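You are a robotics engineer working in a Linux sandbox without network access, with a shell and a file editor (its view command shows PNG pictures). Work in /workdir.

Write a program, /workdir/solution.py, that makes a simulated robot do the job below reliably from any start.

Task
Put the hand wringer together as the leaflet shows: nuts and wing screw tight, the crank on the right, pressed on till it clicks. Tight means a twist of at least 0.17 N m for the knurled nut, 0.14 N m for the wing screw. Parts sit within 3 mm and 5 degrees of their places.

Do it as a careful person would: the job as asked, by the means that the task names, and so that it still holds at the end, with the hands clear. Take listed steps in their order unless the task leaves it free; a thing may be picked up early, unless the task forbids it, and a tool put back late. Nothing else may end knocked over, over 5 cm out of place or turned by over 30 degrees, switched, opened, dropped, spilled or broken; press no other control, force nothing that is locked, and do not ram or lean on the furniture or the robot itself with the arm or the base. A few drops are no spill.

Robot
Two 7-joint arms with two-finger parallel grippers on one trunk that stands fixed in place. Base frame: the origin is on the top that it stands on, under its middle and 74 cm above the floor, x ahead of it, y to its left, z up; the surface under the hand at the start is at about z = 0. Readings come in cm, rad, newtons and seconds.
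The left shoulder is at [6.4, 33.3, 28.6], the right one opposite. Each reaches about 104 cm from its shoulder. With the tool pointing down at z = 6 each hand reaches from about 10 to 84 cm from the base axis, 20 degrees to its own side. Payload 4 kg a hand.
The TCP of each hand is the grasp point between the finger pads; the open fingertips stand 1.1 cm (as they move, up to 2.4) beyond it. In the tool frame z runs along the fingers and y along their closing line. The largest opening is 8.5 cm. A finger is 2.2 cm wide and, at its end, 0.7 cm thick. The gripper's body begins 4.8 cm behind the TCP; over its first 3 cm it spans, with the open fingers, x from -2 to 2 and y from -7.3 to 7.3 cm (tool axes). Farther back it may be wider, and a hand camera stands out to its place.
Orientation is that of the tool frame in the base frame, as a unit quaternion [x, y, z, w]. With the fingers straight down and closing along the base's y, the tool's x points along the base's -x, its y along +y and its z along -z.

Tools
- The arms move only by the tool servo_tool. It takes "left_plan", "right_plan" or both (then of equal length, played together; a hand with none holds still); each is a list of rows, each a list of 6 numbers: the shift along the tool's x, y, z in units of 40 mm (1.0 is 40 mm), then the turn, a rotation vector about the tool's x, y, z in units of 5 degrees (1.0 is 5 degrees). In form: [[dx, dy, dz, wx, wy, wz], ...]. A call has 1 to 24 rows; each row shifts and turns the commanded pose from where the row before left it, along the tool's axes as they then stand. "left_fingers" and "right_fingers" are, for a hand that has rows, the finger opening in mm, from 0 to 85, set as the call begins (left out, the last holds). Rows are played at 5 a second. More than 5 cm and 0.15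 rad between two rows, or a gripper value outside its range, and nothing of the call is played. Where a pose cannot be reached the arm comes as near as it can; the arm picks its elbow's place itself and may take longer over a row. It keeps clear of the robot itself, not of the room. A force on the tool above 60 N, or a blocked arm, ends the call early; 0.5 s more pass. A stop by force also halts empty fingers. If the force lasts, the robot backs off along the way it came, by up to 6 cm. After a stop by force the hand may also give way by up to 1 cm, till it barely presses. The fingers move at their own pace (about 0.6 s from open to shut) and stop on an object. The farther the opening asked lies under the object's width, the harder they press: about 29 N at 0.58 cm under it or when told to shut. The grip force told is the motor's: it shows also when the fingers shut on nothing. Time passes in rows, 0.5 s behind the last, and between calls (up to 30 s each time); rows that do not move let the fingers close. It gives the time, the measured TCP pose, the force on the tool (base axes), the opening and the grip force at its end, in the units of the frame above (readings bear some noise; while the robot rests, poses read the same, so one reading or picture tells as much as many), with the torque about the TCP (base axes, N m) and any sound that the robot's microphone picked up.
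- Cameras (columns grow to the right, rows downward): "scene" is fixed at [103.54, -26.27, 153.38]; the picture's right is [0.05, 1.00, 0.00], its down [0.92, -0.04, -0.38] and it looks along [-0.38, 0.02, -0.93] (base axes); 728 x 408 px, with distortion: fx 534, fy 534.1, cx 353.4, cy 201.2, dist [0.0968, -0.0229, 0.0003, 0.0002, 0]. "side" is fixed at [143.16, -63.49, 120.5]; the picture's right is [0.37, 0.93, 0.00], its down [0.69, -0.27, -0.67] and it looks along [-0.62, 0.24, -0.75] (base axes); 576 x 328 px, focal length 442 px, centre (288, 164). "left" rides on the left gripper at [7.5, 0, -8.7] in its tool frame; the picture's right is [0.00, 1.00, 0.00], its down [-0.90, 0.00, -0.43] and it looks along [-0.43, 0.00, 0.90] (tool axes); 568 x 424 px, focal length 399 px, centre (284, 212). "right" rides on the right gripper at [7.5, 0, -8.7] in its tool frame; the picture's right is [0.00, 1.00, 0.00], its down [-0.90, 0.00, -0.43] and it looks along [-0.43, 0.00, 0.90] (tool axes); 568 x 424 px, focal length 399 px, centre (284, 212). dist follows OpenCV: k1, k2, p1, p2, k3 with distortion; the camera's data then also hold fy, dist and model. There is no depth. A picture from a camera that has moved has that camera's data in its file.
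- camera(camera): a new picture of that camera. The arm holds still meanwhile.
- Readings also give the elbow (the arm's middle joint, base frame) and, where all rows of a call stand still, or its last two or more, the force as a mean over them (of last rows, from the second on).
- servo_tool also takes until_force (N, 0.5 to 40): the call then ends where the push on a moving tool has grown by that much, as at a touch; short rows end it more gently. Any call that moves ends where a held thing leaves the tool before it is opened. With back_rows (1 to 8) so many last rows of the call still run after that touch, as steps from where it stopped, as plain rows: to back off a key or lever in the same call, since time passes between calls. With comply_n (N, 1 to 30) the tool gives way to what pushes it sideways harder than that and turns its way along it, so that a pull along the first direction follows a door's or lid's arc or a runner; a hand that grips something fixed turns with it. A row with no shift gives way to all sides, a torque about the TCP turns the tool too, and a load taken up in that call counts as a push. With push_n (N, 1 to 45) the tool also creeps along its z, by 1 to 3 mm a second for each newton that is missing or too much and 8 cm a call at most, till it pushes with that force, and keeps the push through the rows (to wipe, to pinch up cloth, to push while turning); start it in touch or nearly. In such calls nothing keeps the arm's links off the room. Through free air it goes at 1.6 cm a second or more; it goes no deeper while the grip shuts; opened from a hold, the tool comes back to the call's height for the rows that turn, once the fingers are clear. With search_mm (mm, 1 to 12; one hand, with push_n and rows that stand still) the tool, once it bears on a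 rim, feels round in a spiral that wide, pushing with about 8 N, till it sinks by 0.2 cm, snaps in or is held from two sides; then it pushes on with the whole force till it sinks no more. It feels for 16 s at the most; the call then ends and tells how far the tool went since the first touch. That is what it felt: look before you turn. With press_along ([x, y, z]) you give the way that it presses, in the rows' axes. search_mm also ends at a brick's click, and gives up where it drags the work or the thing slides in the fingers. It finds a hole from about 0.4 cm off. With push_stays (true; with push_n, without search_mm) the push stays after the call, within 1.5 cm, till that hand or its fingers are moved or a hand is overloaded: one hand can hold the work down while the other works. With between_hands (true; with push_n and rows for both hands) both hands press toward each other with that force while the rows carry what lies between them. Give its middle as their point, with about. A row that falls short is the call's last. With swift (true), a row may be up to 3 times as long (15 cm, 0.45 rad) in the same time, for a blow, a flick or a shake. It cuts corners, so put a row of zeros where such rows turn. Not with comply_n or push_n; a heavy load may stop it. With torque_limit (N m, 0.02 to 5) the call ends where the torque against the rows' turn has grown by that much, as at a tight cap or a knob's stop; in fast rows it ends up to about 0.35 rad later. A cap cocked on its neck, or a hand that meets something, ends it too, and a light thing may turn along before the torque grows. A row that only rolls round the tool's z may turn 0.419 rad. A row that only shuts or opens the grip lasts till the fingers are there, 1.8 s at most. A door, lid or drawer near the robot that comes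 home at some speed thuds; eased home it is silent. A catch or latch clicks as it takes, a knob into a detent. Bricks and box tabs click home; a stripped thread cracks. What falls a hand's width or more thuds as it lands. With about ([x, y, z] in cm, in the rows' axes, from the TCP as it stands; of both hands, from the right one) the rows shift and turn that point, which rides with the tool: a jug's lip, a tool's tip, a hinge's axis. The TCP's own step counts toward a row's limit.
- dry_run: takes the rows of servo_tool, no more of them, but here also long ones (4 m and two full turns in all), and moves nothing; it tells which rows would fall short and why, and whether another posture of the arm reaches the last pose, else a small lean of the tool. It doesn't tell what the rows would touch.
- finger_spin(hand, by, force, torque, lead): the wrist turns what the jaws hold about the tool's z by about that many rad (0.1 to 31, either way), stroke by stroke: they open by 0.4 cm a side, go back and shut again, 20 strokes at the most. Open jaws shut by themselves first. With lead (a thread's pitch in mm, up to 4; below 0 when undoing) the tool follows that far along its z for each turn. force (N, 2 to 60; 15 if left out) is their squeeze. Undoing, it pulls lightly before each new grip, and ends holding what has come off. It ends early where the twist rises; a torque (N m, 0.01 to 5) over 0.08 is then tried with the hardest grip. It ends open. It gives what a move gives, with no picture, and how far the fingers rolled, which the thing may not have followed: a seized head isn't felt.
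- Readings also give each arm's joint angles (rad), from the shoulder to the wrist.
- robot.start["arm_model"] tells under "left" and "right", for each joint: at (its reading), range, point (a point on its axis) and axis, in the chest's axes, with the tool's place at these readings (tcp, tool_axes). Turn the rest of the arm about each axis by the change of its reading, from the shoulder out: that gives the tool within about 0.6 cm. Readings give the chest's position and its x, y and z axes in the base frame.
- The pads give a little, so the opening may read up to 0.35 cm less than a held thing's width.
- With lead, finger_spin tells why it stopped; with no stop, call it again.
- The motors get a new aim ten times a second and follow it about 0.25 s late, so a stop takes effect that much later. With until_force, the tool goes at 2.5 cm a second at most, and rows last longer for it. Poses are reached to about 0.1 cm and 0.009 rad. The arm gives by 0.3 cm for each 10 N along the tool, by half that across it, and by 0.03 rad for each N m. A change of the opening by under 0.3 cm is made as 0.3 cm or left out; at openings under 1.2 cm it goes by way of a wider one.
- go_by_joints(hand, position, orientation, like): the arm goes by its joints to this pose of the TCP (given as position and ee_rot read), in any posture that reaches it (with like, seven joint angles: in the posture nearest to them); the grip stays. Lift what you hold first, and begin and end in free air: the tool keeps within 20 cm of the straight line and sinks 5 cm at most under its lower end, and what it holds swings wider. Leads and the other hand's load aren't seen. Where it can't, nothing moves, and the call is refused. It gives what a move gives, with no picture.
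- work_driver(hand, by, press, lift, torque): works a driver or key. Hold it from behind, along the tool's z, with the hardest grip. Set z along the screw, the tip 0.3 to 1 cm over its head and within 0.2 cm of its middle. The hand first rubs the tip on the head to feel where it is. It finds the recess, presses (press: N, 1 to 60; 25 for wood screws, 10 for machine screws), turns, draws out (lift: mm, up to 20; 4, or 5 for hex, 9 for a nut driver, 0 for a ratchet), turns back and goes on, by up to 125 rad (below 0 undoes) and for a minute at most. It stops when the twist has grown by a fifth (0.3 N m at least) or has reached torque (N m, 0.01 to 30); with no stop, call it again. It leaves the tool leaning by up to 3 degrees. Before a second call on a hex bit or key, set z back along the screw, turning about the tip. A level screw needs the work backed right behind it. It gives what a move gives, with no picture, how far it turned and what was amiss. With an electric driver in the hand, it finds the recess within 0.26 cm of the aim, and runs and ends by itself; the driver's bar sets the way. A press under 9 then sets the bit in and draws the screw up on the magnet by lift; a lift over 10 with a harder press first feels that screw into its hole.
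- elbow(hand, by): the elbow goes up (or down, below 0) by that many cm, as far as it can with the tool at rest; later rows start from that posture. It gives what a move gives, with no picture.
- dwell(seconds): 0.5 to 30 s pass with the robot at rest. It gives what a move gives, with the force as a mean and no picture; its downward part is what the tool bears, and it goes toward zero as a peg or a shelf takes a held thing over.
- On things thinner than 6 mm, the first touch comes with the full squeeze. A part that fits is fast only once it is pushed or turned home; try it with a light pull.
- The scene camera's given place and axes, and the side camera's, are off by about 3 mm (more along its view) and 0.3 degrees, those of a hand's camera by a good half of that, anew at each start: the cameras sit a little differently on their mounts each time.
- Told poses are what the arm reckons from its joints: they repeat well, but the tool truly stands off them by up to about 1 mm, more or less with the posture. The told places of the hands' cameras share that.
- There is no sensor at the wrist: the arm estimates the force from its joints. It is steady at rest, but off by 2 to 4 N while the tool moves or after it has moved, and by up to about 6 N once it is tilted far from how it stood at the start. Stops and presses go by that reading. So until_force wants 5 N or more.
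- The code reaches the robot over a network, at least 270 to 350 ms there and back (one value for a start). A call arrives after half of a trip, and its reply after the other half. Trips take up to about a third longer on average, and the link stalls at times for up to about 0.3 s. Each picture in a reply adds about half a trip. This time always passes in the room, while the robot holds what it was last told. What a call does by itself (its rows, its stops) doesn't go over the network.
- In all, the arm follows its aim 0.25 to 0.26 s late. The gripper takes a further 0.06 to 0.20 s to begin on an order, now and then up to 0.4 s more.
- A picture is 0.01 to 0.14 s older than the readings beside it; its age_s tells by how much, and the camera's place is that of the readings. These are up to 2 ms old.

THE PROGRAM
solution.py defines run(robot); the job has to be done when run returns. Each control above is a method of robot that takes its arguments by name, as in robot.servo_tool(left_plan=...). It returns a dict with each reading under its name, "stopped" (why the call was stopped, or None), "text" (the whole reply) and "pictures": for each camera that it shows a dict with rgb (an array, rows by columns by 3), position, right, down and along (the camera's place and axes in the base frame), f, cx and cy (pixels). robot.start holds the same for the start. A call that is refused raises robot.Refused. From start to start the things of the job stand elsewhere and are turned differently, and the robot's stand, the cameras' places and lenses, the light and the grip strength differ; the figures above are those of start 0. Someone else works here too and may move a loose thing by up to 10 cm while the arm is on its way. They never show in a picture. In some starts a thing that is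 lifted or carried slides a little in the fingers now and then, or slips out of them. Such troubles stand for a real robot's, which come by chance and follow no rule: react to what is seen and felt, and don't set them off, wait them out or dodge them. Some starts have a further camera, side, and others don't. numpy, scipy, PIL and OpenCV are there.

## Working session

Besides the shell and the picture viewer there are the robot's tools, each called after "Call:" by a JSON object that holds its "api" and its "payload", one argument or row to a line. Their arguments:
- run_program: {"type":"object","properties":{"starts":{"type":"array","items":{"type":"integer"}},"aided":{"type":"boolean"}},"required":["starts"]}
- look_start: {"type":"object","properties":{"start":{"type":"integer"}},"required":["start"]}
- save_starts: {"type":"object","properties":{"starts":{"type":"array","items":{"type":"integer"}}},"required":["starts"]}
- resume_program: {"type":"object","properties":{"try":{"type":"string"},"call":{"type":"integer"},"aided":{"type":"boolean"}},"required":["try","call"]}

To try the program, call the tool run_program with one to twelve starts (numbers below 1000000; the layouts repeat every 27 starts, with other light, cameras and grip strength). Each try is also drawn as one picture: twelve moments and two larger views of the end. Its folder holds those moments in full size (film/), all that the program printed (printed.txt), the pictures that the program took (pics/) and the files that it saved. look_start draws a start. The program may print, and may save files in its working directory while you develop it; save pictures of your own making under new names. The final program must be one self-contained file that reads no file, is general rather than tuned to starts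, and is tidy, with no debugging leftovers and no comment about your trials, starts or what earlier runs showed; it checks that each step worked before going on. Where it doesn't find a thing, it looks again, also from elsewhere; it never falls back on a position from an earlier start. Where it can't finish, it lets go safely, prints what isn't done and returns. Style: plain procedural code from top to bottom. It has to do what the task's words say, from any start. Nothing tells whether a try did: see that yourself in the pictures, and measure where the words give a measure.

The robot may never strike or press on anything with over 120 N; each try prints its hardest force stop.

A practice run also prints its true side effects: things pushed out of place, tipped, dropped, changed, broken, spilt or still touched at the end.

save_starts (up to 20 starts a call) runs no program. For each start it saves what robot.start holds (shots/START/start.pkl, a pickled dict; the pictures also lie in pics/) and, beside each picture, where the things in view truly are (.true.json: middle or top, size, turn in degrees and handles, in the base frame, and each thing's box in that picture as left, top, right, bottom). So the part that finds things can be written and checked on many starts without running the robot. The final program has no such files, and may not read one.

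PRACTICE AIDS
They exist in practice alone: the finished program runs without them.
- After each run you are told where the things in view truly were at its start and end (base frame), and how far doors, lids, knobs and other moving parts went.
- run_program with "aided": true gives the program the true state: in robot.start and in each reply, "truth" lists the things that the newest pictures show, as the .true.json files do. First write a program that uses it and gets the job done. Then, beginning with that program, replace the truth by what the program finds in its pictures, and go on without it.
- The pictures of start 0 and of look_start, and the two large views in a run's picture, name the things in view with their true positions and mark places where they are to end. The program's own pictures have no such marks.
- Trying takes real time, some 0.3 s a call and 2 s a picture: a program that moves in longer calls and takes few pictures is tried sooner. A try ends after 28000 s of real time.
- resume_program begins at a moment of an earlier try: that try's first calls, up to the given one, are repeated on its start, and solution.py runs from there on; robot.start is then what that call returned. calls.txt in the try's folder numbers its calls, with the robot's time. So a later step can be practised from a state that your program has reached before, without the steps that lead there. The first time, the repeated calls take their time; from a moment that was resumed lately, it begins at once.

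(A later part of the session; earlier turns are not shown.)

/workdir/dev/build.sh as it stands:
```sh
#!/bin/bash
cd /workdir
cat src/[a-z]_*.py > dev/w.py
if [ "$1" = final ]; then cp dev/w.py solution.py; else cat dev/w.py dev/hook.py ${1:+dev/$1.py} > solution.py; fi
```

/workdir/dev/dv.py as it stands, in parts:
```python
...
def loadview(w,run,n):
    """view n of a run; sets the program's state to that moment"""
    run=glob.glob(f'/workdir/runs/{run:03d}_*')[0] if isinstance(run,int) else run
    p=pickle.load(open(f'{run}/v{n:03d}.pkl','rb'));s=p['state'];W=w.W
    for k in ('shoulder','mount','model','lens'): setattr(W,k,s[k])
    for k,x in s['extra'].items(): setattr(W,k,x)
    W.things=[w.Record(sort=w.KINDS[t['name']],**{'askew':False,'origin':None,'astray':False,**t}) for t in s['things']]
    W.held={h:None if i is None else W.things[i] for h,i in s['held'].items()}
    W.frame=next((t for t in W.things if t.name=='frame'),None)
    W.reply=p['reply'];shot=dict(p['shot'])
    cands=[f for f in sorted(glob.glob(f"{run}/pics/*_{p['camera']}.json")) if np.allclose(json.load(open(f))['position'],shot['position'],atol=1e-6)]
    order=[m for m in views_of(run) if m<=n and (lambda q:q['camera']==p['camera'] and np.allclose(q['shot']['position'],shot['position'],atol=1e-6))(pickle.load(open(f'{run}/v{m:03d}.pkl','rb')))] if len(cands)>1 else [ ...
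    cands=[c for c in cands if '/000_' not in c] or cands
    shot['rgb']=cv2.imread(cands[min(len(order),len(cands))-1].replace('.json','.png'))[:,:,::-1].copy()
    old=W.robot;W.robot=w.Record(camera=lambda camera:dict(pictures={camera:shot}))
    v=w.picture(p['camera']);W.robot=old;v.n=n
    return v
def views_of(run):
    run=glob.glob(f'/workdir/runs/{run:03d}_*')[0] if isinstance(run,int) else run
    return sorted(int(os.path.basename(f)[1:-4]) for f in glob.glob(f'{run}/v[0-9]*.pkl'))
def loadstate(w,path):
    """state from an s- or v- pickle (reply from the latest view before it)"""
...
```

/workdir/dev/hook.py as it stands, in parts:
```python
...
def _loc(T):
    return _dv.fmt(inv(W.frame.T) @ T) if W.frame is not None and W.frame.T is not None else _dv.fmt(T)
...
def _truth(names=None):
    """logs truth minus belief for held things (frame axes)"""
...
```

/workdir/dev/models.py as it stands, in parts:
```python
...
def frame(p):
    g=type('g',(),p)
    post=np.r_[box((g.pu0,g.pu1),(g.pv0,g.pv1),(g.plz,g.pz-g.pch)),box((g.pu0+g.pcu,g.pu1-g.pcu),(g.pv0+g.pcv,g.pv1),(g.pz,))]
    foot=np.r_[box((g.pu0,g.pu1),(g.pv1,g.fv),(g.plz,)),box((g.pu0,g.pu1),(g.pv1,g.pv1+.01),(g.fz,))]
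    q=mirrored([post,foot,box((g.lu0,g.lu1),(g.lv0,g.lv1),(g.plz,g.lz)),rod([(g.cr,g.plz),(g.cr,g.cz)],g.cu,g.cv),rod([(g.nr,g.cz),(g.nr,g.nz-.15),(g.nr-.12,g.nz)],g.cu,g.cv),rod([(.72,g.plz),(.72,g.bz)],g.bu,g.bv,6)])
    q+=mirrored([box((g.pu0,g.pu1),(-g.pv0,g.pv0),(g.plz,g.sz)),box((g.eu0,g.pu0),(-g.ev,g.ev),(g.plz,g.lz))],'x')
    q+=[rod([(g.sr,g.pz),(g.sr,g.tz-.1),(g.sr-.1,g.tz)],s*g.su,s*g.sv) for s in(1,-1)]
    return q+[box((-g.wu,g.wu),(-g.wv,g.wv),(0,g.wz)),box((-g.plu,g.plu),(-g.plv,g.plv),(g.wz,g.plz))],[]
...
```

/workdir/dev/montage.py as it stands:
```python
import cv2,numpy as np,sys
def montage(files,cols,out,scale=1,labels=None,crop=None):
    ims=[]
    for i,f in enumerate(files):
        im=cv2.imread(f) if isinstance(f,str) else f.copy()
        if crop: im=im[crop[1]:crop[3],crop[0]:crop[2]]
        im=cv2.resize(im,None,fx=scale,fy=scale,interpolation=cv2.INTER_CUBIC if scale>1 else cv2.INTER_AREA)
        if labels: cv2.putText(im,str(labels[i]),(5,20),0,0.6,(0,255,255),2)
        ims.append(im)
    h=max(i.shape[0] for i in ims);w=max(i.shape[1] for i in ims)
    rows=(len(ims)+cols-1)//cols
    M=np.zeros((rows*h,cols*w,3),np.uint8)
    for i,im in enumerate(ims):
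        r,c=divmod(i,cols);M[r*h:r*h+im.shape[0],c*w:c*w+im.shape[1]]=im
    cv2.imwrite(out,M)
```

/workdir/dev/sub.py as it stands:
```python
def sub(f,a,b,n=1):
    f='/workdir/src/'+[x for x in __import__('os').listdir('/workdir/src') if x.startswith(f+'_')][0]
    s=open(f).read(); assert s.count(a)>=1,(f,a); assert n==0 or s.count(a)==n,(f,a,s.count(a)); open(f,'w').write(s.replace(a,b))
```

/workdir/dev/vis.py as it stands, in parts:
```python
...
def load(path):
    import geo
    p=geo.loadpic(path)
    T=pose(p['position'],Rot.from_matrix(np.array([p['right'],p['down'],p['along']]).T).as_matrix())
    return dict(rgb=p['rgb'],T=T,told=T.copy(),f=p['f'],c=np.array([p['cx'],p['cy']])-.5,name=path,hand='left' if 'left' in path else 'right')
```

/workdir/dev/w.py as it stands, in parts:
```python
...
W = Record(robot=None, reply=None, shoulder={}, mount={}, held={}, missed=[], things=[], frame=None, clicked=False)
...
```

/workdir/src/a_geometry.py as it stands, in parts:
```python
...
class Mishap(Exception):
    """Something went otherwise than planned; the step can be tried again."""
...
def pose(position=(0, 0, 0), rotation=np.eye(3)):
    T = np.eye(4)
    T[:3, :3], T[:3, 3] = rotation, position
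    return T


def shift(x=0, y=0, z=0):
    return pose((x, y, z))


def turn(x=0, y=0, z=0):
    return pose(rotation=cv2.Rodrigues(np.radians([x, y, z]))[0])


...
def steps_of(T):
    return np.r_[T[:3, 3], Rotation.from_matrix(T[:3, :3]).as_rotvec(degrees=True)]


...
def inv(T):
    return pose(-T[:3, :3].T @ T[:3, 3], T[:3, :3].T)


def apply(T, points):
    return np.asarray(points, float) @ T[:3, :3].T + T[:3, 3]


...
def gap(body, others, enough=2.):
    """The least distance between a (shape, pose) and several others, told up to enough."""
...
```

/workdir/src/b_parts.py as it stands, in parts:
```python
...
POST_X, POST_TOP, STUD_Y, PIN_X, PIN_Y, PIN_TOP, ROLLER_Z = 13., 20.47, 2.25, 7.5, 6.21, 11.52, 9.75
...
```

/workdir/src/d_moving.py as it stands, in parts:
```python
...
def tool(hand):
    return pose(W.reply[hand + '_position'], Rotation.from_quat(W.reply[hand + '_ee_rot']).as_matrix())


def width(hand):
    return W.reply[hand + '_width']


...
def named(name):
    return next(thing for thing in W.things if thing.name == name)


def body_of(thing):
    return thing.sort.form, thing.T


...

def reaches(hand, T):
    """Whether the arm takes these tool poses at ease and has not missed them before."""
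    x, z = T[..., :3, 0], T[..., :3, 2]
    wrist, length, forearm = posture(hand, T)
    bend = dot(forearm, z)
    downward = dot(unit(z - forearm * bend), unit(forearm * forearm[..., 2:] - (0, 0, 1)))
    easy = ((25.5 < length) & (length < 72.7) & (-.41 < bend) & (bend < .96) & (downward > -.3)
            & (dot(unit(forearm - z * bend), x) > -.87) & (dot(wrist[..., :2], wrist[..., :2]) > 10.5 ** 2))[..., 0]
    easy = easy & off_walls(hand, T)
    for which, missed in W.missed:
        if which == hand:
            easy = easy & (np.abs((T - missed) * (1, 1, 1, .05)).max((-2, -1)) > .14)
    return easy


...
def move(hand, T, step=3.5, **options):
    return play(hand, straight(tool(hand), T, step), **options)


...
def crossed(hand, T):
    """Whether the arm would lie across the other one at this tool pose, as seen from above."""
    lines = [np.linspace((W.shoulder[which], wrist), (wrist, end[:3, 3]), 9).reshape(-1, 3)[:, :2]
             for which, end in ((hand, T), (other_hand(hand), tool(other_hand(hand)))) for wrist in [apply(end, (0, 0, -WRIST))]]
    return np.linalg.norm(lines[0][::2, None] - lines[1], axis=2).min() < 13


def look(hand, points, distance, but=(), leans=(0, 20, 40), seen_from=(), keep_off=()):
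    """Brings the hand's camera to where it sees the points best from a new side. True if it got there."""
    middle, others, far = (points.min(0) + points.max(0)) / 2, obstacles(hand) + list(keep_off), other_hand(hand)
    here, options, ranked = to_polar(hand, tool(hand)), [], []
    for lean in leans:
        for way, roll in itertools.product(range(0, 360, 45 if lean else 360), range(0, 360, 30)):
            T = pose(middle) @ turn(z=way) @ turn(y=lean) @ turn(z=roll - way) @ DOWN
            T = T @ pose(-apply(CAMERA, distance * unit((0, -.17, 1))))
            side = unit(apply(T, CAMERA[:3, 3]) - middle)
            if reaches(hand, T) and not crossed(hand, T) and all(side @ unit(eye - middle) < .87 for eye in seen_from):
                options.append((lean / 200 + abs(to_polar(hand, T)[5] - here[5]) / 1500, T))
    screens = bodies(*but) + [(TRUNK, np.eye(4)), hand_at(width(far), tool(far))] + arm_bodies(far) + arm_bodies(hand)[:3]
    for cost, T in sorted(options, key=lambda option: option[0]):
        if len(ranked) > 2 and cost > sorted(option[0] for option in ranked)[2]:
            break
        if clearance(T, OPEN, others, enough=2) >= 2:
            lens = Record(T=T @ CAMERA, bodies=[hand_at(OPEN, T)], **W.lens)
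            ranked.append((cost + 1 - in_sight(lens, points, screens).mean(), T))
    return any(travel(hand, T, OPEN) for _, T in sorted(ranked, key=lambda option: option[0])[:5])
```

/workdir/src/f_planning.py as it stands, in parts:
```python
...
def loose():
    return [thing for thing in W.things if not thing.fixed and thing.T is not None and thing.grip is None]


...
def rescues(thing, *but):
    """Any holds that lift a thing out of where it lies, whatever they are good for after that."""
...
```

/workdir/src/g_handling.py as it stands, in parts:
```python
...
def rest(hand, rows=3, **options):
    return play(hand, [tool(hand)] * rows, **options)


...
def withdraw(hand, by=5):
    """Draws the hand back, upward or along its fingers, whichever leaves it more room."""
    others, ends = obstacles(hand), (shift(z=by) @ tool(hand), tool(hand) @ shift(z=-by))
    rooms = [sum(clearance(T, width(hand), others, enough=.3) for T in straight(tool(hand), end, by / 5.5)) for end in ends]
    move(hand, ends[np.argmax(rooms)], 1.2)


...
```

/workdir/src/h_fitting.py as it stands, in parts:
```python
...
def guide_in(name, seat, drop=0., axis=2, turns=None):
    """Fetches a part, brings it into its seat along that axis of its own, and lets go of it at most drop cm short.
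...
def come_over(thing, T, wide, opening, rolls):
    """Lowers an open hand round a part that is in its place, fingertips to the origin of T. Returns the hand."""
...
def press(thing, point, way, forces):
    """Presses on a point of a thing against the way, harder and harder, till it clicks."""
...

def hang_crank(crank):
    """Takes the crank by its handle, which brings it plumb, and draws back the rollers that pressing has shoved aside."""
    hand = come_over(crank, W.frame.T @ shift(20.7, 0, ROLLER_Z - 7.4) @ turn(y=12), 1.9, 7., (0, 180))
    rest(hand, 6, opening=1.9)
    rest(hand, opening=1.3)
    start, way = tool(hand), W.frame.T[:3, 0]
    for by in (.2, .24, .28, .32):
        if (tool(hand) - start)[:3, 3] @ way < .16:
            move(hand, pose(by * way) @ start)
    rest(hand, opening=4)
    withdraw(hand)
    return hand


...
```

```bash
cd /workdir && for s in 15 13 17 22; do awk '/heard: snap/{f=1} f' runs/026_start$s/log.txt | grep -v "elbow\|dry\|on frame" | sed -E "s/servo_tool //; s/'//g; s/_plan//; s/ +/ /g" | cut -c1-150 | grep -v "fingers: 85\|END" | sed -n '7,20p'; grep "END.*\(crank\|roller\)" runs/026_start$s/log.txt; echo; done
```

```text
#708 2018.8 {right: 3, right_fingers: 13.0} [20.95 0.05 4.6 ] [179.81 12.02 0.04] F[0.4, 1.3, 0.4] w2.0 g21.2 
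#709 2019.9 {right: 1} [21.06 0.07 4.61] [179.95 11.95 -0.05] F[2.9, -1.4, -0.3] w2.0 g21.4 
#710 2020.9 {right: 1} [21.11 0.07 4.61] [179.98 12.21 0.06] F[4.8, -3.1, -0.3] w2.0 g21.5 
#711 2022.0 {right: 1} [21.17 0.05 4.63] [179.96 12.21 -0.1 ] F[4.7, -4.2, 0.0] w2.0 g21.1 
#712 2024.1 {right: 3, right_fingers: 40.0} [21.2 0.04 4.62] [179.96 12.21 -0.1 ] F[0.6, 0.5, -0.3] w3.97 g0.0 
#713 2026.3 {right: 6} [21.45 -0.03 9.56] [179.57 11.67 0.01] F[-0.2, -0.3, -1.7] w3.97 g0.1 
 sits crank 0.18 0.86 short 0.1 [15.02 -0.04 9.72] [-90.04 0.06 -0.13]
 sits crank 0.19 0.95 short 0.08 [15.03 -0.05 9.73] [-90.07 0.14 -0.13]
 sits crank 0.3 0.98 short 0.11 [15.04 -0.05 9.73] [-90.14 0.12 -0.25]
MISHAP the crank does not sit in its place
#726 2047.8 {right: 6} [ 6.11 6.53 31.18] [ 179.82 -11.15 -169.72] F[0.2, 0.7, 0.1] w8.48 g0.0 
#728 2051.9 {right: 5} [-3.66 15.85 38.37] [ 178. -3.16 -173.28] F[-0.3, 1.7, -1.0] w8.48 g0.1 
#729 2053.4 {right: 3} [-6.51 22.58 41.97] [ 179.93 -0.31 -174.79] F[-0.2, 0.9, -0.1] w8.48 g0.2 
p732 guesses crank 15 []

#721 1984.0 {right: 3, right_fingers: 13.0} [21.05 0.01 4.67] [179.82 12. 0.23] F[1.6, -0.1, -3.0] w1.98 g42.6 
#722 1985.1 {right: 1} [21.1 0.05 4.68] [179.9 11.78 0.24] F[4.9, -2.5, -2.7] w1.98 g42.4 
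#723 1986.1 {right: 1} [21.15 0.07 4.65] [-179.97 12.34 0.11] F[6.1, -5.3, -2.1] w1.98 g42.2 
#724 1987.1 {right: 1} [21.22 0.03 4.66] [179.73 12.47 0.07] F[7.4, -6.6, -1.8] w1.98 g42.5 
#725 1989.3 {right: 3, right_fingers: 40.0} [21.22 0.03 4.65] [179.88 12.4 0.09] F[1.0, -0.3, -2.2] w4.03 g0.2 
#726 1991.4 {right: 6} [21.62 -0.06 9.67] [179.84 11.9 0.09] F[2.9, 0.9, -1.7] w4.03 g0.1 
 sits crank 0.71 0.85 short 0.48 [15.07 0.01 9.73] [-90.09 -0.21 -0.08]
 TRUE long roller [0.88 0.06 9.69] off [-0.11 0.04 -0.12] tilt 90 yaw -135.0
 TRUE short roller [-0.11 -0.08 13.29] off [-0.1 -0.05 0.02] tilt 90 yaw -135.0
===== end 18 call 727
#728 1994.0 {right: 6} [21.63 -0.06 14.67] [179.84 11.9 0.09] F[2.4, -0.7, -2.5] w4.03 g0.1 
#730 2000.1 {right: 24} [-1.55 10.88 37.72] [ 177.1 1.27 -120.98] F[2.8, 1.4, -1.1] w4.03 g0.0 
#731 2001.9 {right: 5} [-4.67 16.32 39.84] [ 177.84 0.31 -148.08] F[2.9, 2.6, -1.0] w4.03 g0.1 
#732 2003.7 {right: 5} [-6.48 22.51 42.01] [ 179.86 -0.08 -174.74] F[3.0, 1.7, -1.3] w4.03 g0.1 
END long roller [0.88 0.06 9.69] 90 -135.0
END short roller [-0.11 -0.08 13.29] 90 -135.0
END crank handle [18.62  0.    6.28] 90 -135.0

#809 2107.3 {right: 3, right_fingers: 13.0} [21.13 -0.03 4.66] [179.94 12.13 0.02] F[-1.1, 1.1, -0.6] w2.0 g24.4 
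#810 2108.3 {right: 1} [21.21 -0.07 4.66] [179.94 12.13 0.02] F[1.2, -1.5, -0.7] w2.0 g24.6 
#811 2109.3 {right: 1} [21.28 -0.01 4.65] [179.94 12.13 0.02] F[3.6, -2.4, -0.4] w2.0 g24.8 
#812 2110.3 {right: 1} [21.36 0.04 4.67] [-180. 12.28 0.02] F[3.8, -4.1, -0.5] w2.0 g24.9 
#813 2112.3 {right: 3, right_fingers: 40.0} [21.39 0. 4.65] [179.96 12.39 0.02] F[-1.2, 1.2, -0.5] w4.04 g0.1 
#814 2114.5 {right: 6} [21.62 -0.05 9.75] [179.92 11.87 0.06] F[-1.1, 1.6, -1.8] w4.08 g0.1 
 sits crank 0.13 0.84 short 0.1 [15.01 0.03 9.73] [-90.24 0.07 -0.08]
 sits crank 0.18 0.95 short 0.14 [15.05 0.02 9.73] [-90.92 -0.04 -0.38]
 sits crank 0.35 0.98 short 0.14 [15.01 0.02 9.73] [-90.81 0.84 -0.22]
MISHAP the crank does not sit in its place
#827 2135.2 {right: 6} [ 6.25 6.55 31.09] [ 179.73 -11.01 -169.74] F[-2.6, 0.8, -1.4] w8.52 g0.0 
#829 2139.2 {right: 5} [-3.55 15.85 38.28] [ 178.57 -3.15 -173.18] F[-1.1, 2.3, -2.0] w8.52 g0.1 
#830 2140.6 {right: 3} [-6.45 22.62 42.04] [ 179.69 0.27 -175.39] F[-0.7, 0.1, -1.0] w8.52 g0.1 
p835 guesses crank 15 []

#750 2006.2 {right: 3, right_fingers: 13.0} [21.12 -0.02 4.64] [-179.98 11.79 0.05] F[1.7, -0.6, -1.0] w1.99 g16.8 
#751 2007.2 {right: 1} [21.23 -0. 4.66] [-179.92 11.94 0.06] F[4.1, -1.7, -0.7] w1.99 g16.5 
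#752 2008.3 {right: 1} [21.28 0.02 4.66] [-179.98 12.05 -0.1 ] F[5.4, -2.9, -0.7] w1.99 g17.0 
#753 2010.5 {right: 3, right_fingers: 40.0} [21.3 0.03 4.63] [-179.98 12.05 -0.1 ] F[2.1, 0.5, -1.1] w3.98 g0.1 
#754 2012.7 {right: 6} [21.44 -0.06 9.65] [179.84 11.59 -0.08] F[2.5, -0.4, -3.7] w3.98 g0.0 
 sits crank 0.65 0.86 short 0.5 [15.05 -0.02 9.72] [-88.91 -0.23 0.3 ]
 TRUE long roller [ 1.04 -0.06 9.71] off [ 0.04 -0.09 -0.07] tilt 90 yaw -135.0
 TRUE short roller [ 0.05 -0.07 13.31] off [-0.01 -0.06 0.01] tilt 90 yaw -135.0
===== end 18 call 755
#756 2015.4 {right: 6} [21.45 -0.09 14.59] [179.84 11.59 -0.08] F[1.5, 0.8, -3.2] w3.98 g0.0 
#758 2021.4 {right: 23} [-0.52 9.81 37.3 ] [ 176.51 2.18 -114.71] F[1.1, 0.2, -2.2] w3.98 g0.0 
#759 2023.2 {right: 5} [-3.83 15. 39.22] [ 177.74 0.49 -141.24] F[3.5, 1.5, -2.3] w3.98 g0.0 
#760 2025.1 {right: 5} [-6.07 20.99 41.55] [ 179.53 -0.23 -168.17] F[1.6, 0.7, -1.6] w3.98 g0.1 
#761 2026.3 {right: 2} [-6.37 22.49 42.12] [ 179.97 0.26 -174.8 ] F[3.2, 1.9, -1.7] w3.98 g0.0 
END long roller [ 1.04 -0.06  9.71] 90 -135.0
END short roller [ 0.05 -0.07 13.31] 90 -135.0
```

```bash
cd /workdir && cat > dev/t_tmp.py <<'EOF'
from dv import *; import w; from w import *
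import glob
for s, a, b in ((15, 669, 760), (17, 760, 850), (13, 684, 735), (22, 700, 765)):
    print(s)
    for f in sorted(glob.glob(f'/workdir/runs/026_start{s}/v*.pkl'), key=lambda f: int(f.split('/v')[-1][:-4])):
        n = int(f.split('/v')[-1][:-4])
        if a <= n <= b:
            d = pickle.load(open(f, 'rb')); F = d['state']['things'][0]['T']
            for t in d['reply'].get('truth', []):
                if 'crank' in t['name']: print('  ', n, t['name'], apply(inv(F), t['centre']).round(2), t.get('tilt'), t.get('yaw'))
EOF
bash dev/build.sh x_a; cd dev && python3 t_tmp.py
```

```text
15
17
13
   733 crank handle [18.62  0.    6.28] 90 -135.0
22
```

```bash
cd /workdir && awk '/^===== 17/{f=1} f' runs/026_start15/log.txt | grep -o "^\(p[0-9]*\)\+" | tr '\n' ' '; echo;  awk '/^===== 17/{f=1} f' runs/026_start17/log.txt | grep -o "^\(p[0-9]*\)\+" | tr '\n' ' '; cat dev/show.py | head -30
```

```text
p p649 p670 p671 p674 p675 p695 p704 p714 p717 p720 p724 p732 p738 p744 p751 p754 p757 p760 p765 p773 p782 p788 p791 p794 p797 p803 p806 p809 p816 p820 p825 p831 p838 p845 p849 p861 p866 p871 p874 p877 
p p714 p735 p p746 p767 p768 p771 p772 p774 p775 p795 p805 p815 p818 p821 p825 p835 p843 p850 p859 p884 p889 p894 p903 p913 p918 p921 p924 p927 p935 p944 p949 p958 p962 p966 p972 p979 p986 p990 p1010 p1015 p1020 p1025 p1040 from dv import *
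import w
from w import *
# show.py RUN scale n n n : views with the state's bodies
run=[r for r in glob.glob('/workdir/runs/*') if os.path.basename(r).startswith(sys.argv[1])][0];sc=float(sys.argv[2]);out=[]
raw='raw' in sys.argv
for n in [int(a) for a in sys.argv[3:] if a.isdigit()]:
    v=loadview(w,run,n)
    im=overlay(w,v,[] if raw else bodies(),sc);cv2.putText(im,str(n),(5,20),0,.7,(0,255,255),2);out.append(im)
montage(out,min(len(out),3 if sc<1.3 else 2),'/workdir/v/a.png')
```

```bash
cd /workdir/dev && python3 show.py 026_start15 0.9 raw 695 704 714 717 720 724
```

```text
(no output)
```

View /workdir/v/a.png

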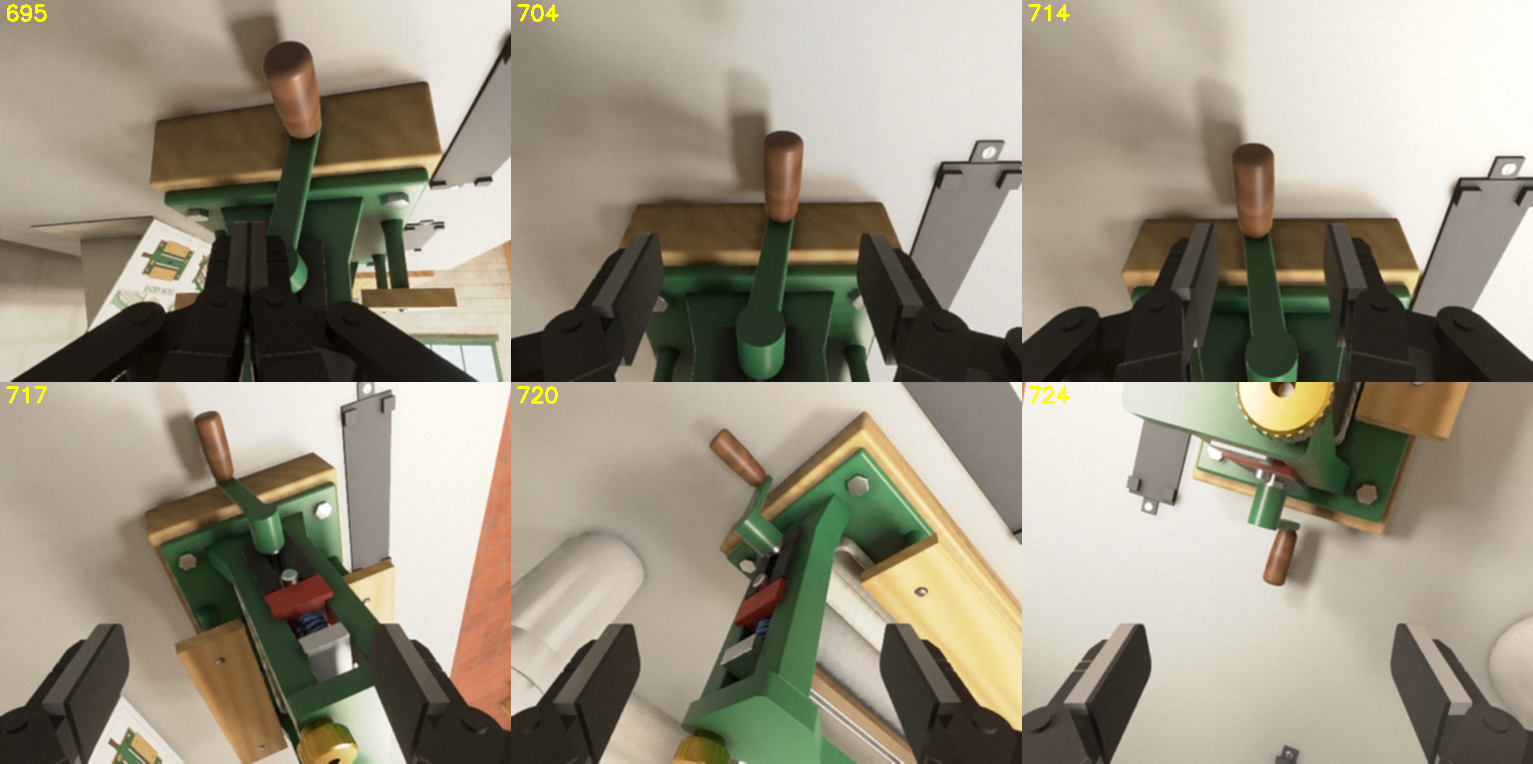

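```bash
cd /workdir/dev && cat > t_edit.py <<'EOF'
from sub import sub
s = open('../src/h_fitting.py').read()
a = s.index('def hang_crank')
s = s[:a] + '''def hang_crank(crank, pulls=()):
    """Takes the crank by its handle, which brings it plumb; the pulls draw back the rollers that pressing shoves aside."""
    hand = come_over(crank, W.frame.T @ shift(20.7, 0, ROLLER_Z - 7.4) @ turn(y=12), 1.9, 7., (0, 180))
    rest(hand, 6, opening=1.9)
    rest(hand, opening=1.3)
    start, way, crank.astray = tool(hand), W.frame.T[:3, 0], width(hand) < 1.7
    for by in pulls:
        if (tool(hand) - start)[:3, 3] @ way < .16:
            move(hand, pose(by * way) @ start)
    rest(hand, opening=4)
    withdraw(hand)
    if crank.astray:
        raise Mishap('the crank does not hang on its shaft')


def press_crank():
    """The crank comes swung a little to the front, where the hand has room for it."""
    seat, crank = W.frame.T @ shift(15., 0, ROLLER_Z) @ turn(x=-90), named('crank')
    way, step = seat[:3, 0], steps_of(inv(seat) @ crank.T)
    if np.hypot(*step[1:3]) > .35 or not -.6 < step[0] < 1.5:
        W.clicked = False
        guide_in('crank', pose(.4 * way) @ seat @ turn(x=-16), axis=0)
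    crank.T = pose(.3 * way) @ seat
    if not W.clicked:
        hang_crank(crank)
        press(crank, apply(crank.T, (2.61, 0, 0)), way, (15, 25, 35, 45))
    if not W.clicked:
        crank.astray = True
        raise Mishap('the crank does not click')
    crank.T = seat
    hang_crank(crank, (.2, .24, .28, .32))
    _truth(['long roller', 'short roller'])
    crank.fixed = True
'''
open('../src/h_fitting.py', 'w').write(s)
sub('d', 'def reaches(hand, T):', 'def reaches(hand, T, straightest=.96):')
sub('d', '(bend < .96)', '(bend < straightest)')
sub('d', "if reaches(hand, T) and not crossed(hand, T)", "if reaches(hand, T, .88) and not crossed(hand, T)")
EOF
python3 t_edit.py; sed -i "s/'origin':None/'origins':[]/" dv.py; cat fk.sh; ls; cat dv.py
```

```text
#!/bin/bash
cd /workdir/dev; export OMP_NUM_THREADS=1 OPENBLAS_NUM_THREADS=1
a=();b=();i=0; for s in ${@:-$(seq 0 26)}; do if ((i++%2)); then b+=($s); else a+=($s); fi; done
(timeout 570 python3 fake.py ${a[@]} > /tmp/a.txt 2>&1 &  timeout 570 python3 fake.py ${b[@]} >/tmp/b.txt 2>&1; wait); cat /tmp/a.txt /tmp/b.txt | sed "s/'//g; s/ block//g; s/pics [0-9]* //" | tr "\n" "|"
__pycache__
build.sh
cfg.json
dimfit.py
dv.py
fake.py
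fake_more.py
fitfing.py
fitgeo.py
fk.sh
geo.pkl
geo.py
hook.py
kin.py
layouts.pkl
lg.sh
lib.py
ls.sh
map.pkl
mklay.py
models.py
montage.py
old
show.py
sub.py
t1.py
t10.py
t11.py
t2.py
t3.py
t4.py
t5.py
t6.py
t7.py
t8.py
t9.py
t_edit.py
t_tmp.py
truth.py
vis.py
w.py
x_a.py
x_b.py
x_c.py
x_d.py
x_e.py
x_f.py
x_survey.py
import sys; sys.path.insert(0,'/workdir/dev')
import numpy as np, cv2, pickle, glob, time, os
from montage import montage
np.set_printoptions(precision=2,suppress=True,linewidth=190)
def overlay(w,view,items,scale=2,others=(),labels=None):
    im=cv2.resize(np.clip(view.image[:,:,::-1],0,255).astype(np.uint8),None,fx=scale,fy=scale,interpolation=cv2.INTER_CUBIC)
    for k,(sh,T) in enumerate(items):
        idx=w.outline(view,sh,T,[o for o in list(items)+list(others) if o[1] is not T])
        uv=w.project(view,w.apply(T,sh.points[idx]))
        for u in uv:
            cv2.circle(im,tuple(((u+.5)*scale*8-4).astype(int)),7,(255,0,255),-1,cv2.LINE_AA,3)
        if labels and len(uv): cv2.putText(im,labels[k],tuple((uv.mean(0)*scale).astype(int)),0,.45,(255,0,0),1)
    return im
def fmt(T):
    from scipy.spatial.transform import Rotation as R
    return f"{T[:3,3]} {R.from_matrix(T[:3,:3]).as_euler('xyz',degrees=True)}"
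import json
def loadshot(path):
    d=json.load(open(path.replace('.png','.json')))
    d={k:(np.array(v,float) if isinstance(v,list) else v) for k,v in d.items()}
    d['rgb']=cv2.imread(path)[:,:,::-1].copy()
    return d
def loadview(w,run,n):
    """view n of a run; sets the program's state to that moment"""
    run=glob.glob(f'/workdir/runs/{run:03d}_*')[0] if isinstance(run,int) else run
    p=pickle.load(open(f'{run}/v{n:03d}.pkl','rb'));s=p['state'];W=w.W
    for k in ('shoulder','mount','model','lens'): setattr(W,k,s[k])
    for k,x in s['extra'].items(): setattr(W,k,x)
    W.things=[w.Record(sort=w.KINDS[t['name']],**{'askew':False,'origins':[],'astray':False,**t}) for t in s['things']]
    W.held={h:None if i is None else W.things[i] for h,i in s['held'].items()}
    W.frame=next((t for t in W.things if t.name=='frame'),None)
    W.reply=p['reply'];shot=dict(p['shot'])
    cands=[f for f in sorted(glob.glob(f"{run}/pics/*_{p['camera']}.json")) if np.allclose(json.load(open(f))['position'],shot['position'],atol=1e-6)]
    order=[m for m in views_of(run) if m<=n and (lambda q:q['camera']==p['camera'] and np.allclose(q['shot']['position'],shot['position'],atol=1e-6))(pickle.load(open(f'{run}/v{m:03d}.pkl','rb')))] if len(cands)>1 else [n]
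    cands=[c for c in cands if '/000_' not in c] or cands
    shot['rgb']=cv2.imread(cands[min(len(order),len(cands))-1].replace('.json','.png'))[:,:,::-1].copy()
    old=W.robot;W.robot=w.Record(camera=lambda camera:dict(pictures={camera:shot}))
    v=w.picture(p['camera']);W.robot=old;v.n=n
    return v
def views_of(run):
    run=glob.glob(f'/workdir/runs/{run:03d}_*')[0] if isinstance(run,int) else run
    return sorted(int(os.path.basename(f)[1:-4]) for f in glob.glob(f'{run}/v[0-9]*.pkl'))
def loadstate(w,path):
    """state from an s- or v- pickle (reply from the latest view before it)"""
    p=pickle.load(open(path,'rb'));s=p.get('state',p);W=w.W;run=os.path.dirname(path)
    for k in ('shoulder','mount','model','lens'): setattr(W,k,s[k])
    for k,x in s['extra'].items(): setattr(W,k,x)
    W.things=[w.Record(sort=w.KINDS[t['name']],**{'askew':False,'origins':[],'astray':False,**t}) for t in s['things']]
    W.held={h:None if i is None else W.things[i] for h,i in s['held'].items()}
    W.frame=next((t for t in W.things if t.name=='frame'),None)
    W.reply=p['reply'] if 'reply' in p else pickle.load(open(f"{run}/v{max(m for m in views_of(run) if m<=s['n']):03d}.pkl",'rb'))['reply']
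    w.log=print; w._loc=lambda T:fmt(w.inv(W.frame.T)@T); w._truth=lambda *a:None
```

```bash
cd /workdir/dev && cat fake.py fake_more.py; bash build.sh x_a; cat > t_tmp.py <<'EOF'
from dv import *; import w; from w import *
def show(p): return None if p is None else (p.hand, p.hold.width, round(p.hold.cost, 2), w._loc(p.thing.T @ p.hold.T))
for path, name in (('026_start16/s8.pkl', 'spring'), ('026_start18/v419.pkl', 'pressure bar'), ('026_start19/v427.pkl', 'thrust pad')):
    run = '/workdir/runs/' + path.split('/')[0]
    loadstate(w, f'{run}/v{views_of(run)[-1]:03d}.pkl'); W.missed = []
    for thing in [t for t in W.things if t.name == name and not t.fixed]:
        print(path, name, w._loc(thing.T), thing.askew, thing.astray)
        thing.astray = False
        t = time.time(); print('  rescue', show(next(rescues(thing), None)), round(time.time() - t, 1))
        for one in loose():
            if one is not thing and gap(body_of(thing), [body_of(one)], 5) < 5:
                t = time.time(); print('  without', one.name, show(next(rescues(thing, one), None)), '| it:', show(next(rescues(one), None)), round(time.time() - t, 1))
EOF
python3 t_tmp.py
```

```text
"""kinematic stand-in: checks plans on the layouts. usage: fake.py start... (V=1 for log)"""
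from dv import *
import w,truth,traceback,collections
from w import *
V=os.environ.get('V')
w.log=(lambda *a:print(*a)) if V else (lambda *a:notes.append(a) if a[0] in('relay','MISHAP','note') else 0)
w._loc=lambda T:fmt(inv(W.frame.T)@T)
WIDTH={}
class Fake:
    Refused=ValueError
    def __init__(s):
        s.T={h:from_polar(h,PARKED[h]) for h in HANDS};s.w={h:8.53 for h in HANDS};s.clock=0;s.pics=0
    def reply(s,stopped=None):
        r=dict(stopped=stopped,text='',clock=round(s.clock))
        for h in HANDS:
            T=s.T[h];line=apply(T,(0,0,-WRIST))-W.shoulder[h];L=min(np.linalg.norm(line),73.4);line=unit(line)
            c=(UPPER_ARM**2+L*L-FOREARM**2)/(2*UPPER_ARM*L);up=unit((0,0,1)-line*line[2])
            r.update({h+'_position':T[:3,3].tolist(),h+'_ee_rot':Rotation.from_matrix(T[:3,:3]).as_quat(),h+'_width':s.w[h],h+'_elbow':W.shoulder[h]+UPPER_ARM*(line*c+up*np.sqrt(max(0,1-c*c))),h+'_ft_force':[0,0,0],h+'_moment':[0,0,0]})
        return r
    def servo_tool(s,**a):
        h='left' if 'left_plan' in a else 'right';rows=a[h+'_plan'];assert 0<len(rows)<=24
        for r in rows:
            r=np.array(r)*(4,4,4,5,5,5)
            assert np.linalg.norm(r[:3])<=5 and (np.linalg.norm(r[3:])<=8.59 or np.linalg.norm(r[3:5])<.01 and abs(r[5])<24),r
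            s.T[h]=s.T[h]@twist(r)
        if h+'_fingers' in a:
            f=a[h+'_fingers']/10;s.w[h]=(f+.7 if f else .58) if f<s.w[h] and len(rows)<=4 and not np.abs(rows).max()>1e-6 else f
        s.clock+=len(rows)*.2+1
        return {**s.reply('torque' if 'torque_limit' in a else None),'text':'heard: snap' if 'push_n' in a else ''}
    def elbow(s,**a): return s.reply()
    def finger_spin(s,**a):
        s.w[a['hand']]+=1.2;return {**s.reply(),'text':'rose to the torque'}
    def dry_run(s,**a):
        h='left' if 'left_plan' in a else 'right';T=s.T[h];ok=True
        for r in a[h+'_plan']:
            T=T@twist(np.array(r)*(4,4,4,5,5,5));L=np.linalg.norm(apply(T,(0,0,-WRIST))-W.shoulder[h]);ok&=25<L<73.2
        return dict(text='' if ok else 'fall short')
def picture(c):
    W.robot.pics+=1
    return Record(camera=c,T=tool(c)@CAMERA if c in HANDS else None,offset=np.eye(4),bodies=[])
w.picture=w.on_frame=picture
w.check_round=lambda *a:True
w.fit=lambda form,T,*a,**k:T
w.support=lambda *a,**k:(1.,1.)
def _sits(thing,seat,*a):
    thing.T=seat;return True
w.sits=_sits
w._truth=lambda *a:0
exec(open('/workdir/dev/fake_more.py').read()) if os.path.exists('/workdir/dev/fake_more.py') else 0
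ref=pickle.load(open('/workdir/runs/012_start2/s0.pkl','rb'))
LAY=pickle.load(open('/workdir/dev/layouts.pkl','rb'))
for st in map(int,sys.argv[1:]):
    notes=[];t0=time.time()
    for k in ('shoulder','mount','model','lens'): setattr(W,k,ref[k])
    W.missed=[];W.things=[];W.held={h:None for h in HANDS}
    for name,T in LAY[st]: add_thing(name,T.copy())
    W.frame=W.things[0];W.robot=Fake();W.reply=W.robot.reply()
    try:
        for i,step in enumerate(STEPS):
            w.log('=====',i,step[1:2]);attempt(*step)
        res='ok'
    except Exception as e:
        res=f'step {i} '+(repr(e) if isinstance(e,Stuck) else repr(e)[:90]+str(traceback.extract_tb(e.__traceback__)[-1][1:3]))
    print(st,res,f'sim {W.robot.clock:.0f} pics {W.robot.pics} cpu {time.time()-t0:.0f}',[' '.join(map(str,n[:2])).replace('relay ','r:')[:30] for n in notes],flush=True)
_travel=w.travel
def travel(hand,goal,opening=None,beyond=()):
    r=_travel(hand,goal,opening,beyond)
    if not r and os.environ.get('D'):
        held=W.held[hand];load=held and (held.sort.form,held.grip);o=obstacles(hand)
        print('   travel fails',hand,w._loc(tool(hand)),'->',w._loc(goal),'polar',to_polar(hand,tool(hand)),to_polar(hand,goal),'room',[round(clearance(T,width(hand),o,load,3),2) for T in (tool(hand),goal)],'routes',next(routes(hand,goal,width(hand)),None) is not None,reaches(hand,goal))
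    return r
w.travel=travel

_play=w.play
def play(hand,path,*a,**k):
    t=W.held[hand]
    if t and os.environ.get('P') and len(path)>2 and 'until_force' not in k:
        L=[inv(W.frame.T)@T@t.grip for T in [tool(hand)]+path]
        m=np.array([apply(T,t.sort.form.middle) for T in L]); z=np.array([apply(T,t.sort.form.corners)[:,2].min() for T in L])
        d=np.linalg.norm(np.diff(m[:,:2],axis=0),axis=1); over=((np.abs(m[1:,0])<16)&(np.abs(m[1:,1])<8))
        if d.sum()>3 and (z.max()>10 or m[:,1].min()<min(m[0,1],m[-1,1],-20)-.5 or d[over].sum()>2): notes.append((f'{t.name[:6]}{hand[0]}',f'z{z.max():.0f} y{m[:,1].min():.0f} o{d[over].sum():.0f}'))
    return _play(hand,path,*a,**k)
w.play=play
_travel2=w.travel
def travel(hand,goal,opening=None,beyond=()):
    t=W.held[hand]
    if t and os.environ.get('Q'): print('   carry',t.name,hand,apply(inv(W.frame.T),middle_of(t)).round(),'->',apply(inv(W.frame.T)@goal@t.grip,t.sort.form.middle).round(),to_polar(hand,tool(hand)).round(),to_polar(hand,goal).round())
    return _travel2(hand,goal,opening,beyond)
w.travel=travel
026_start16/s8.pkl spring [ 19.18 -16.5    0.81] [121.47  89.95 150.45] False False
  rescue ('right', np.float64(2.2), np.float64(-1.4), '[ 20.48 -16.58   2.52] [179.97   0.05 -61.02]') 0.3
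  without pressure bar ('right', np.float64(2.2), np.float64(-1.4), '[ 20.48 -16.58   2.52] [179.97   0.05 -61.02]') | it: ('left', 3.35, np.float64(-0.35), '[  5.83 -23.39   2.6 ] [ 179.97   -0.04 -177.44]') 0.5
026_start16/s8.pkl spring [-13.    -0.    15.56] [   0.    0. -135.] False False
  rescue ('right', 1.7, np.float64(-0.45), '[-13.    -0.    18.93] [-180.      0.03  -90.  ]') 5.8
026_start18/v419.pkl pressure bar [  0.33 -10.36   1.53] [-15.28   0.11   0.01] True False
  rescue None 5.3
  without top bar None | it: ('right', 3.3, np.float64(-1.07), '[-28.21 -21.12   2.54] [-179.97   -0.02 -178.41]') 5.6
026_start19/v427.pkl thrust pad [ 17.26 -12.76   4.85] [  -0.05   -0.12 -135.22] False True
  rescue ('right', 2.35, np.float64(-2.1), '[ 17.26 -12.76   7.05] [ 179.89   -0.01 -105.22]') 0.2
```

```bash
cd /workdir && tail -8 runs/027_*/log.txt | cut -c1-330; awk '/^(p[0-9]+)*#3(0|1|2)[0-9] /' runs/026_start17/log.txt | cut -c1-220 | head -20; grep -c "dry" runs/026_start*/log.txt
```

```text
CRASH Traceback (most recent call last):
  File "solution.py", line 1905, in run
    hand,T=point_at(thing,apply(thing.T,point),UP,.3)
           ~~~~~~~~^^^^^^^^^^^^^^^^^^^^^^^^^^^^^^^^^^
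  File "solution.py", line 1700, in point_at
    raise Stuck(f'the {thing.name} cannot be reached for pressing')
<run_path>.Stuck: the drip pan cannot be reached for pressing

#301 638.6 servo_tool {'right_plan': 18, 'right_fingers': 52.0} [ 37.59 -12.04   9.49] [179.92   0.04 -70.32] F[-1.6, 0.9, -1.9] w5.2 g0.1 
#303 640.7 servo_tool {'right_plan': 3, 'right_fingers': 30.999999999999996} [ 37.55 -11.94   5.92] [179.92   0.04 -69.9 ] F[-1.0, 0.4, -1.2] w3.12 g0.0 
#304 642.8 servo_tool {'right_plan': 6, 'until_force': 7} [ 37.59 -12.06   3.47] [179.92   0.04 -69.9 ] F[-0.2, 0.4, -1.8] w3.12 g0.1 
#305 644.6 servo_tool {'right_plan': 3, 'right_fingers': 10.0} [ 37.56 -12.03   3.45] [-179.66   -0.37  -69.9 ] F[-0.2, 0.3, -1.7] w1.72 g23.9 
#306 647.2 servo_tool {'right_plan': 9, 'until_force': 20} [ 37.57 -12.03   7.45] [179.96  -0.12 -70.47] F[-0.8, -0.4, -1.9] w1.72 g24.5 
#308 655.3 servo_tool {'right_plan': 24} [-11.84 -14.9    8.01] [ 179.84    0.16 -100.71] F[0.1, 1.8, -1.7] w1.72 g24.2 
#309 660.7 servo_tool {'right_plan': 23} [-22.93  -0.19   9.16] [-179.96   -0.27  -90.12] F[-0.1, 1.7, -3.2] w1.72 g24.0 
#310 662.9 servo_tool {'right_plan': 7} [-22.95  -0.06  24.58] [179.68  -0.25 -90.12] F[-2.0, 0.1, -2.2] w1.68 g24.1 
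#311 668.4 servo_tool {'right_plan': 23, 'until_force': 9} [-12.99  -0.02  24.53] [179.68  -0.25 -89.51] F[-0.3, -0.1, -2.1] w1.68 g24.1 
#313 674.7 servo_tool {'left_plan': 24, 'left_fingers': 85.0} [  6.89 -16.24  29.62] [-138.82  -19.09  123.31] F[-0.8, -0.6, 0.7] w8.48 g0.0 
#314 677.1 servo_tool {'left_plan': 8, 'left_fingers': 85.0} [ 2.36  0.02 27.11] [-122.86  -12.51   98.  ] F[-0.3, -0.2, -0.7] w8.48 g0.2 
#315 681.8 elbow {'hand': 'left', 'by': 30} [ 2.36  0.   27.16] [-122.76  -12.55   97.97] F[-1.1, -1.2, 0.2] w8.48 g0.1 left hand out of reach, approached as far as the arm can: row 1
#318 684.4 servo_tool {'right_plan': 3} [-12.95  -0.11  24.53] [-179.75   -0.36  -90.13] F[-1.5, 0.7, -0.7] w1.68 g24.2 
#319 686.9 servo_tool {'right_plan': 8, 'until_force': 7} [-12.97  -0.14  21.01] [179.66  -0.61 -90.12] F[-2.9, 1.2, -1.4] w1.68 g23.7 
#322 689.6 servo_tool {'right_plan': 3} [-12.97  -0.04  20.98] [-179.6    -0.3   -89.61] F[-2.2, 1.1, -0.3] w1.68 g24.3 
#325 693.1 servo_tool {'right_plan': 7, 'until_force': 7} [-12.94  -0.04  19.  ] [179.76  -0.65 -90.02] F[-0.4, -0.2, -2.4] w1.68 g24.4 
#326 694.7 servo_tool {'right_plan': 3, 'right_fingers': 25.0} [-12.95  -0.02  19.  ] [179.76  -0.65 -90.12] F[-0.5, -0.1, -2.3] w2.52 g0.1 
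#327 696.7 servo_tool {'right_plan': 6} [-12.88  -0.01  24.01] [179.65  -0.61 -90.02] F[-0.8, -0.2, -1.4] w2.52 g0.0 
runs/026_start13/log.txt:1
runs/026_start15/log.txt:0
runs/026_start16/log.txt:2
runs/026_start17/log.txt:63
runs/026_start18/log.txt:0
runs/026_start19/log.txt:0
runs/026_start21/log.txt:0
runs/026_start22/log.txt:42
```

```bash
cd /workdir/dev && cat >> fake_more.py <<'EOF'
W.chance=np.random.default_rng(0)
EOF
sed -i "s/s.w\[h\]=(f+.7 if f else .58) if f<s.w\[h\] and len(rows)<=4 and not/s.w[h]=(f+.7 if f else .58) if f<s.w[h] and len(rows)==3 and not/" fake.py; bash fk.sh 0 1 2 3 4 5 6 7 8 9
```

```text
0 ok sim 1043 cpu 34 [r:bearing, r:spring]|2 ok sim 1031 cpu 30 [r:pressure, r:spring]|4 ok sim 1030 cpu 40 [r:bearing, r:bearing, r:spring]|6 ok sim 1066 cpu 33 [r:pressure, r:spring]|8 ok sim 1047 cpu 31 [r:spring, r:spring]|1 ok sim 980 cpu 30 []|3 ok sim 1030 cpu 31 [r:pressure]|5 ok sim 1026 cpu 36 [r:bearing]|7 ok sim 1072 cpu 35 [r:pressure, r:spring, r:spring]|9 ok sim 1031 cpu 36 [r:spring]|
```

```bash
cd /workdir && for s in 17 22; do grep -n "dry\|=====" runs/026_start$s/log.txt | sed -E 's/^[0-9]+:(p[0-9]+)*//; s/call.*//' | awk '/=====/{if(n)printf "(%d: %s)\n", n, last; n=0; printf "%s ", $2; next}{n++; last=substr($0,1,300)}END{if(n)printf "(%d: %s)\n", n, last}'; echo; done
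```

```text
0 1 2 (3: #129 dry left hand would fall short: row 23, 24 (row 23: the arm would meet the other arm; short by 7.1 cm and 0.07 rad; another posture of the arm reaches the last pose))
3 4 5 6 7 8 (12: #356 dry left hand would fall short: row 14, 15, 16, 17, 18, 19, 20, 21, 22, 23, 24 (row 14: joint 6, 7 at its end (1 is at the shoulder); short by 0.9 cm and 0.052 rad; another posture of the arm reaches the last pose))
9 10 11 12 13 14 15 (6: #658 dry left hand would fall short: row 12, 13, 14, 15, 16, 17, 18, 19, 20, 21, 22, 23, 24 (row 12: joint 6, 7 at its end (1 is at the shoulder); short by 0.7 cm and 0.07 rad; another posture of the arm reaches the last pose))
16 17 (42: #1035 dry left hand would fall short: row 7, 8, 9, 10, 11, 12, 13, 14, 15, 16, 17, 18, 19, 20, 21, 22, 23, 24 (row 7: joint 6, 7 at its end (1 is at the shoulder); short by 0.3 cm and 0.07 rad; another posture of the arm reaches the last pose))

0 1 2 3 4 5 6 7 (42: #328 dry left hand would fall short: row 7, 8, 9, 10, 11, 12, 13, 14, 15, 16, 17, 18, 19, 20, 21, 22 (row 7: joint 1 at its end (1 is at the shoulder); short by 0.4 cm and 0.017 rad; another posture of the arm reaches the last pose))
8 9 10 11 12 13 14 15 16 17 end 
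```

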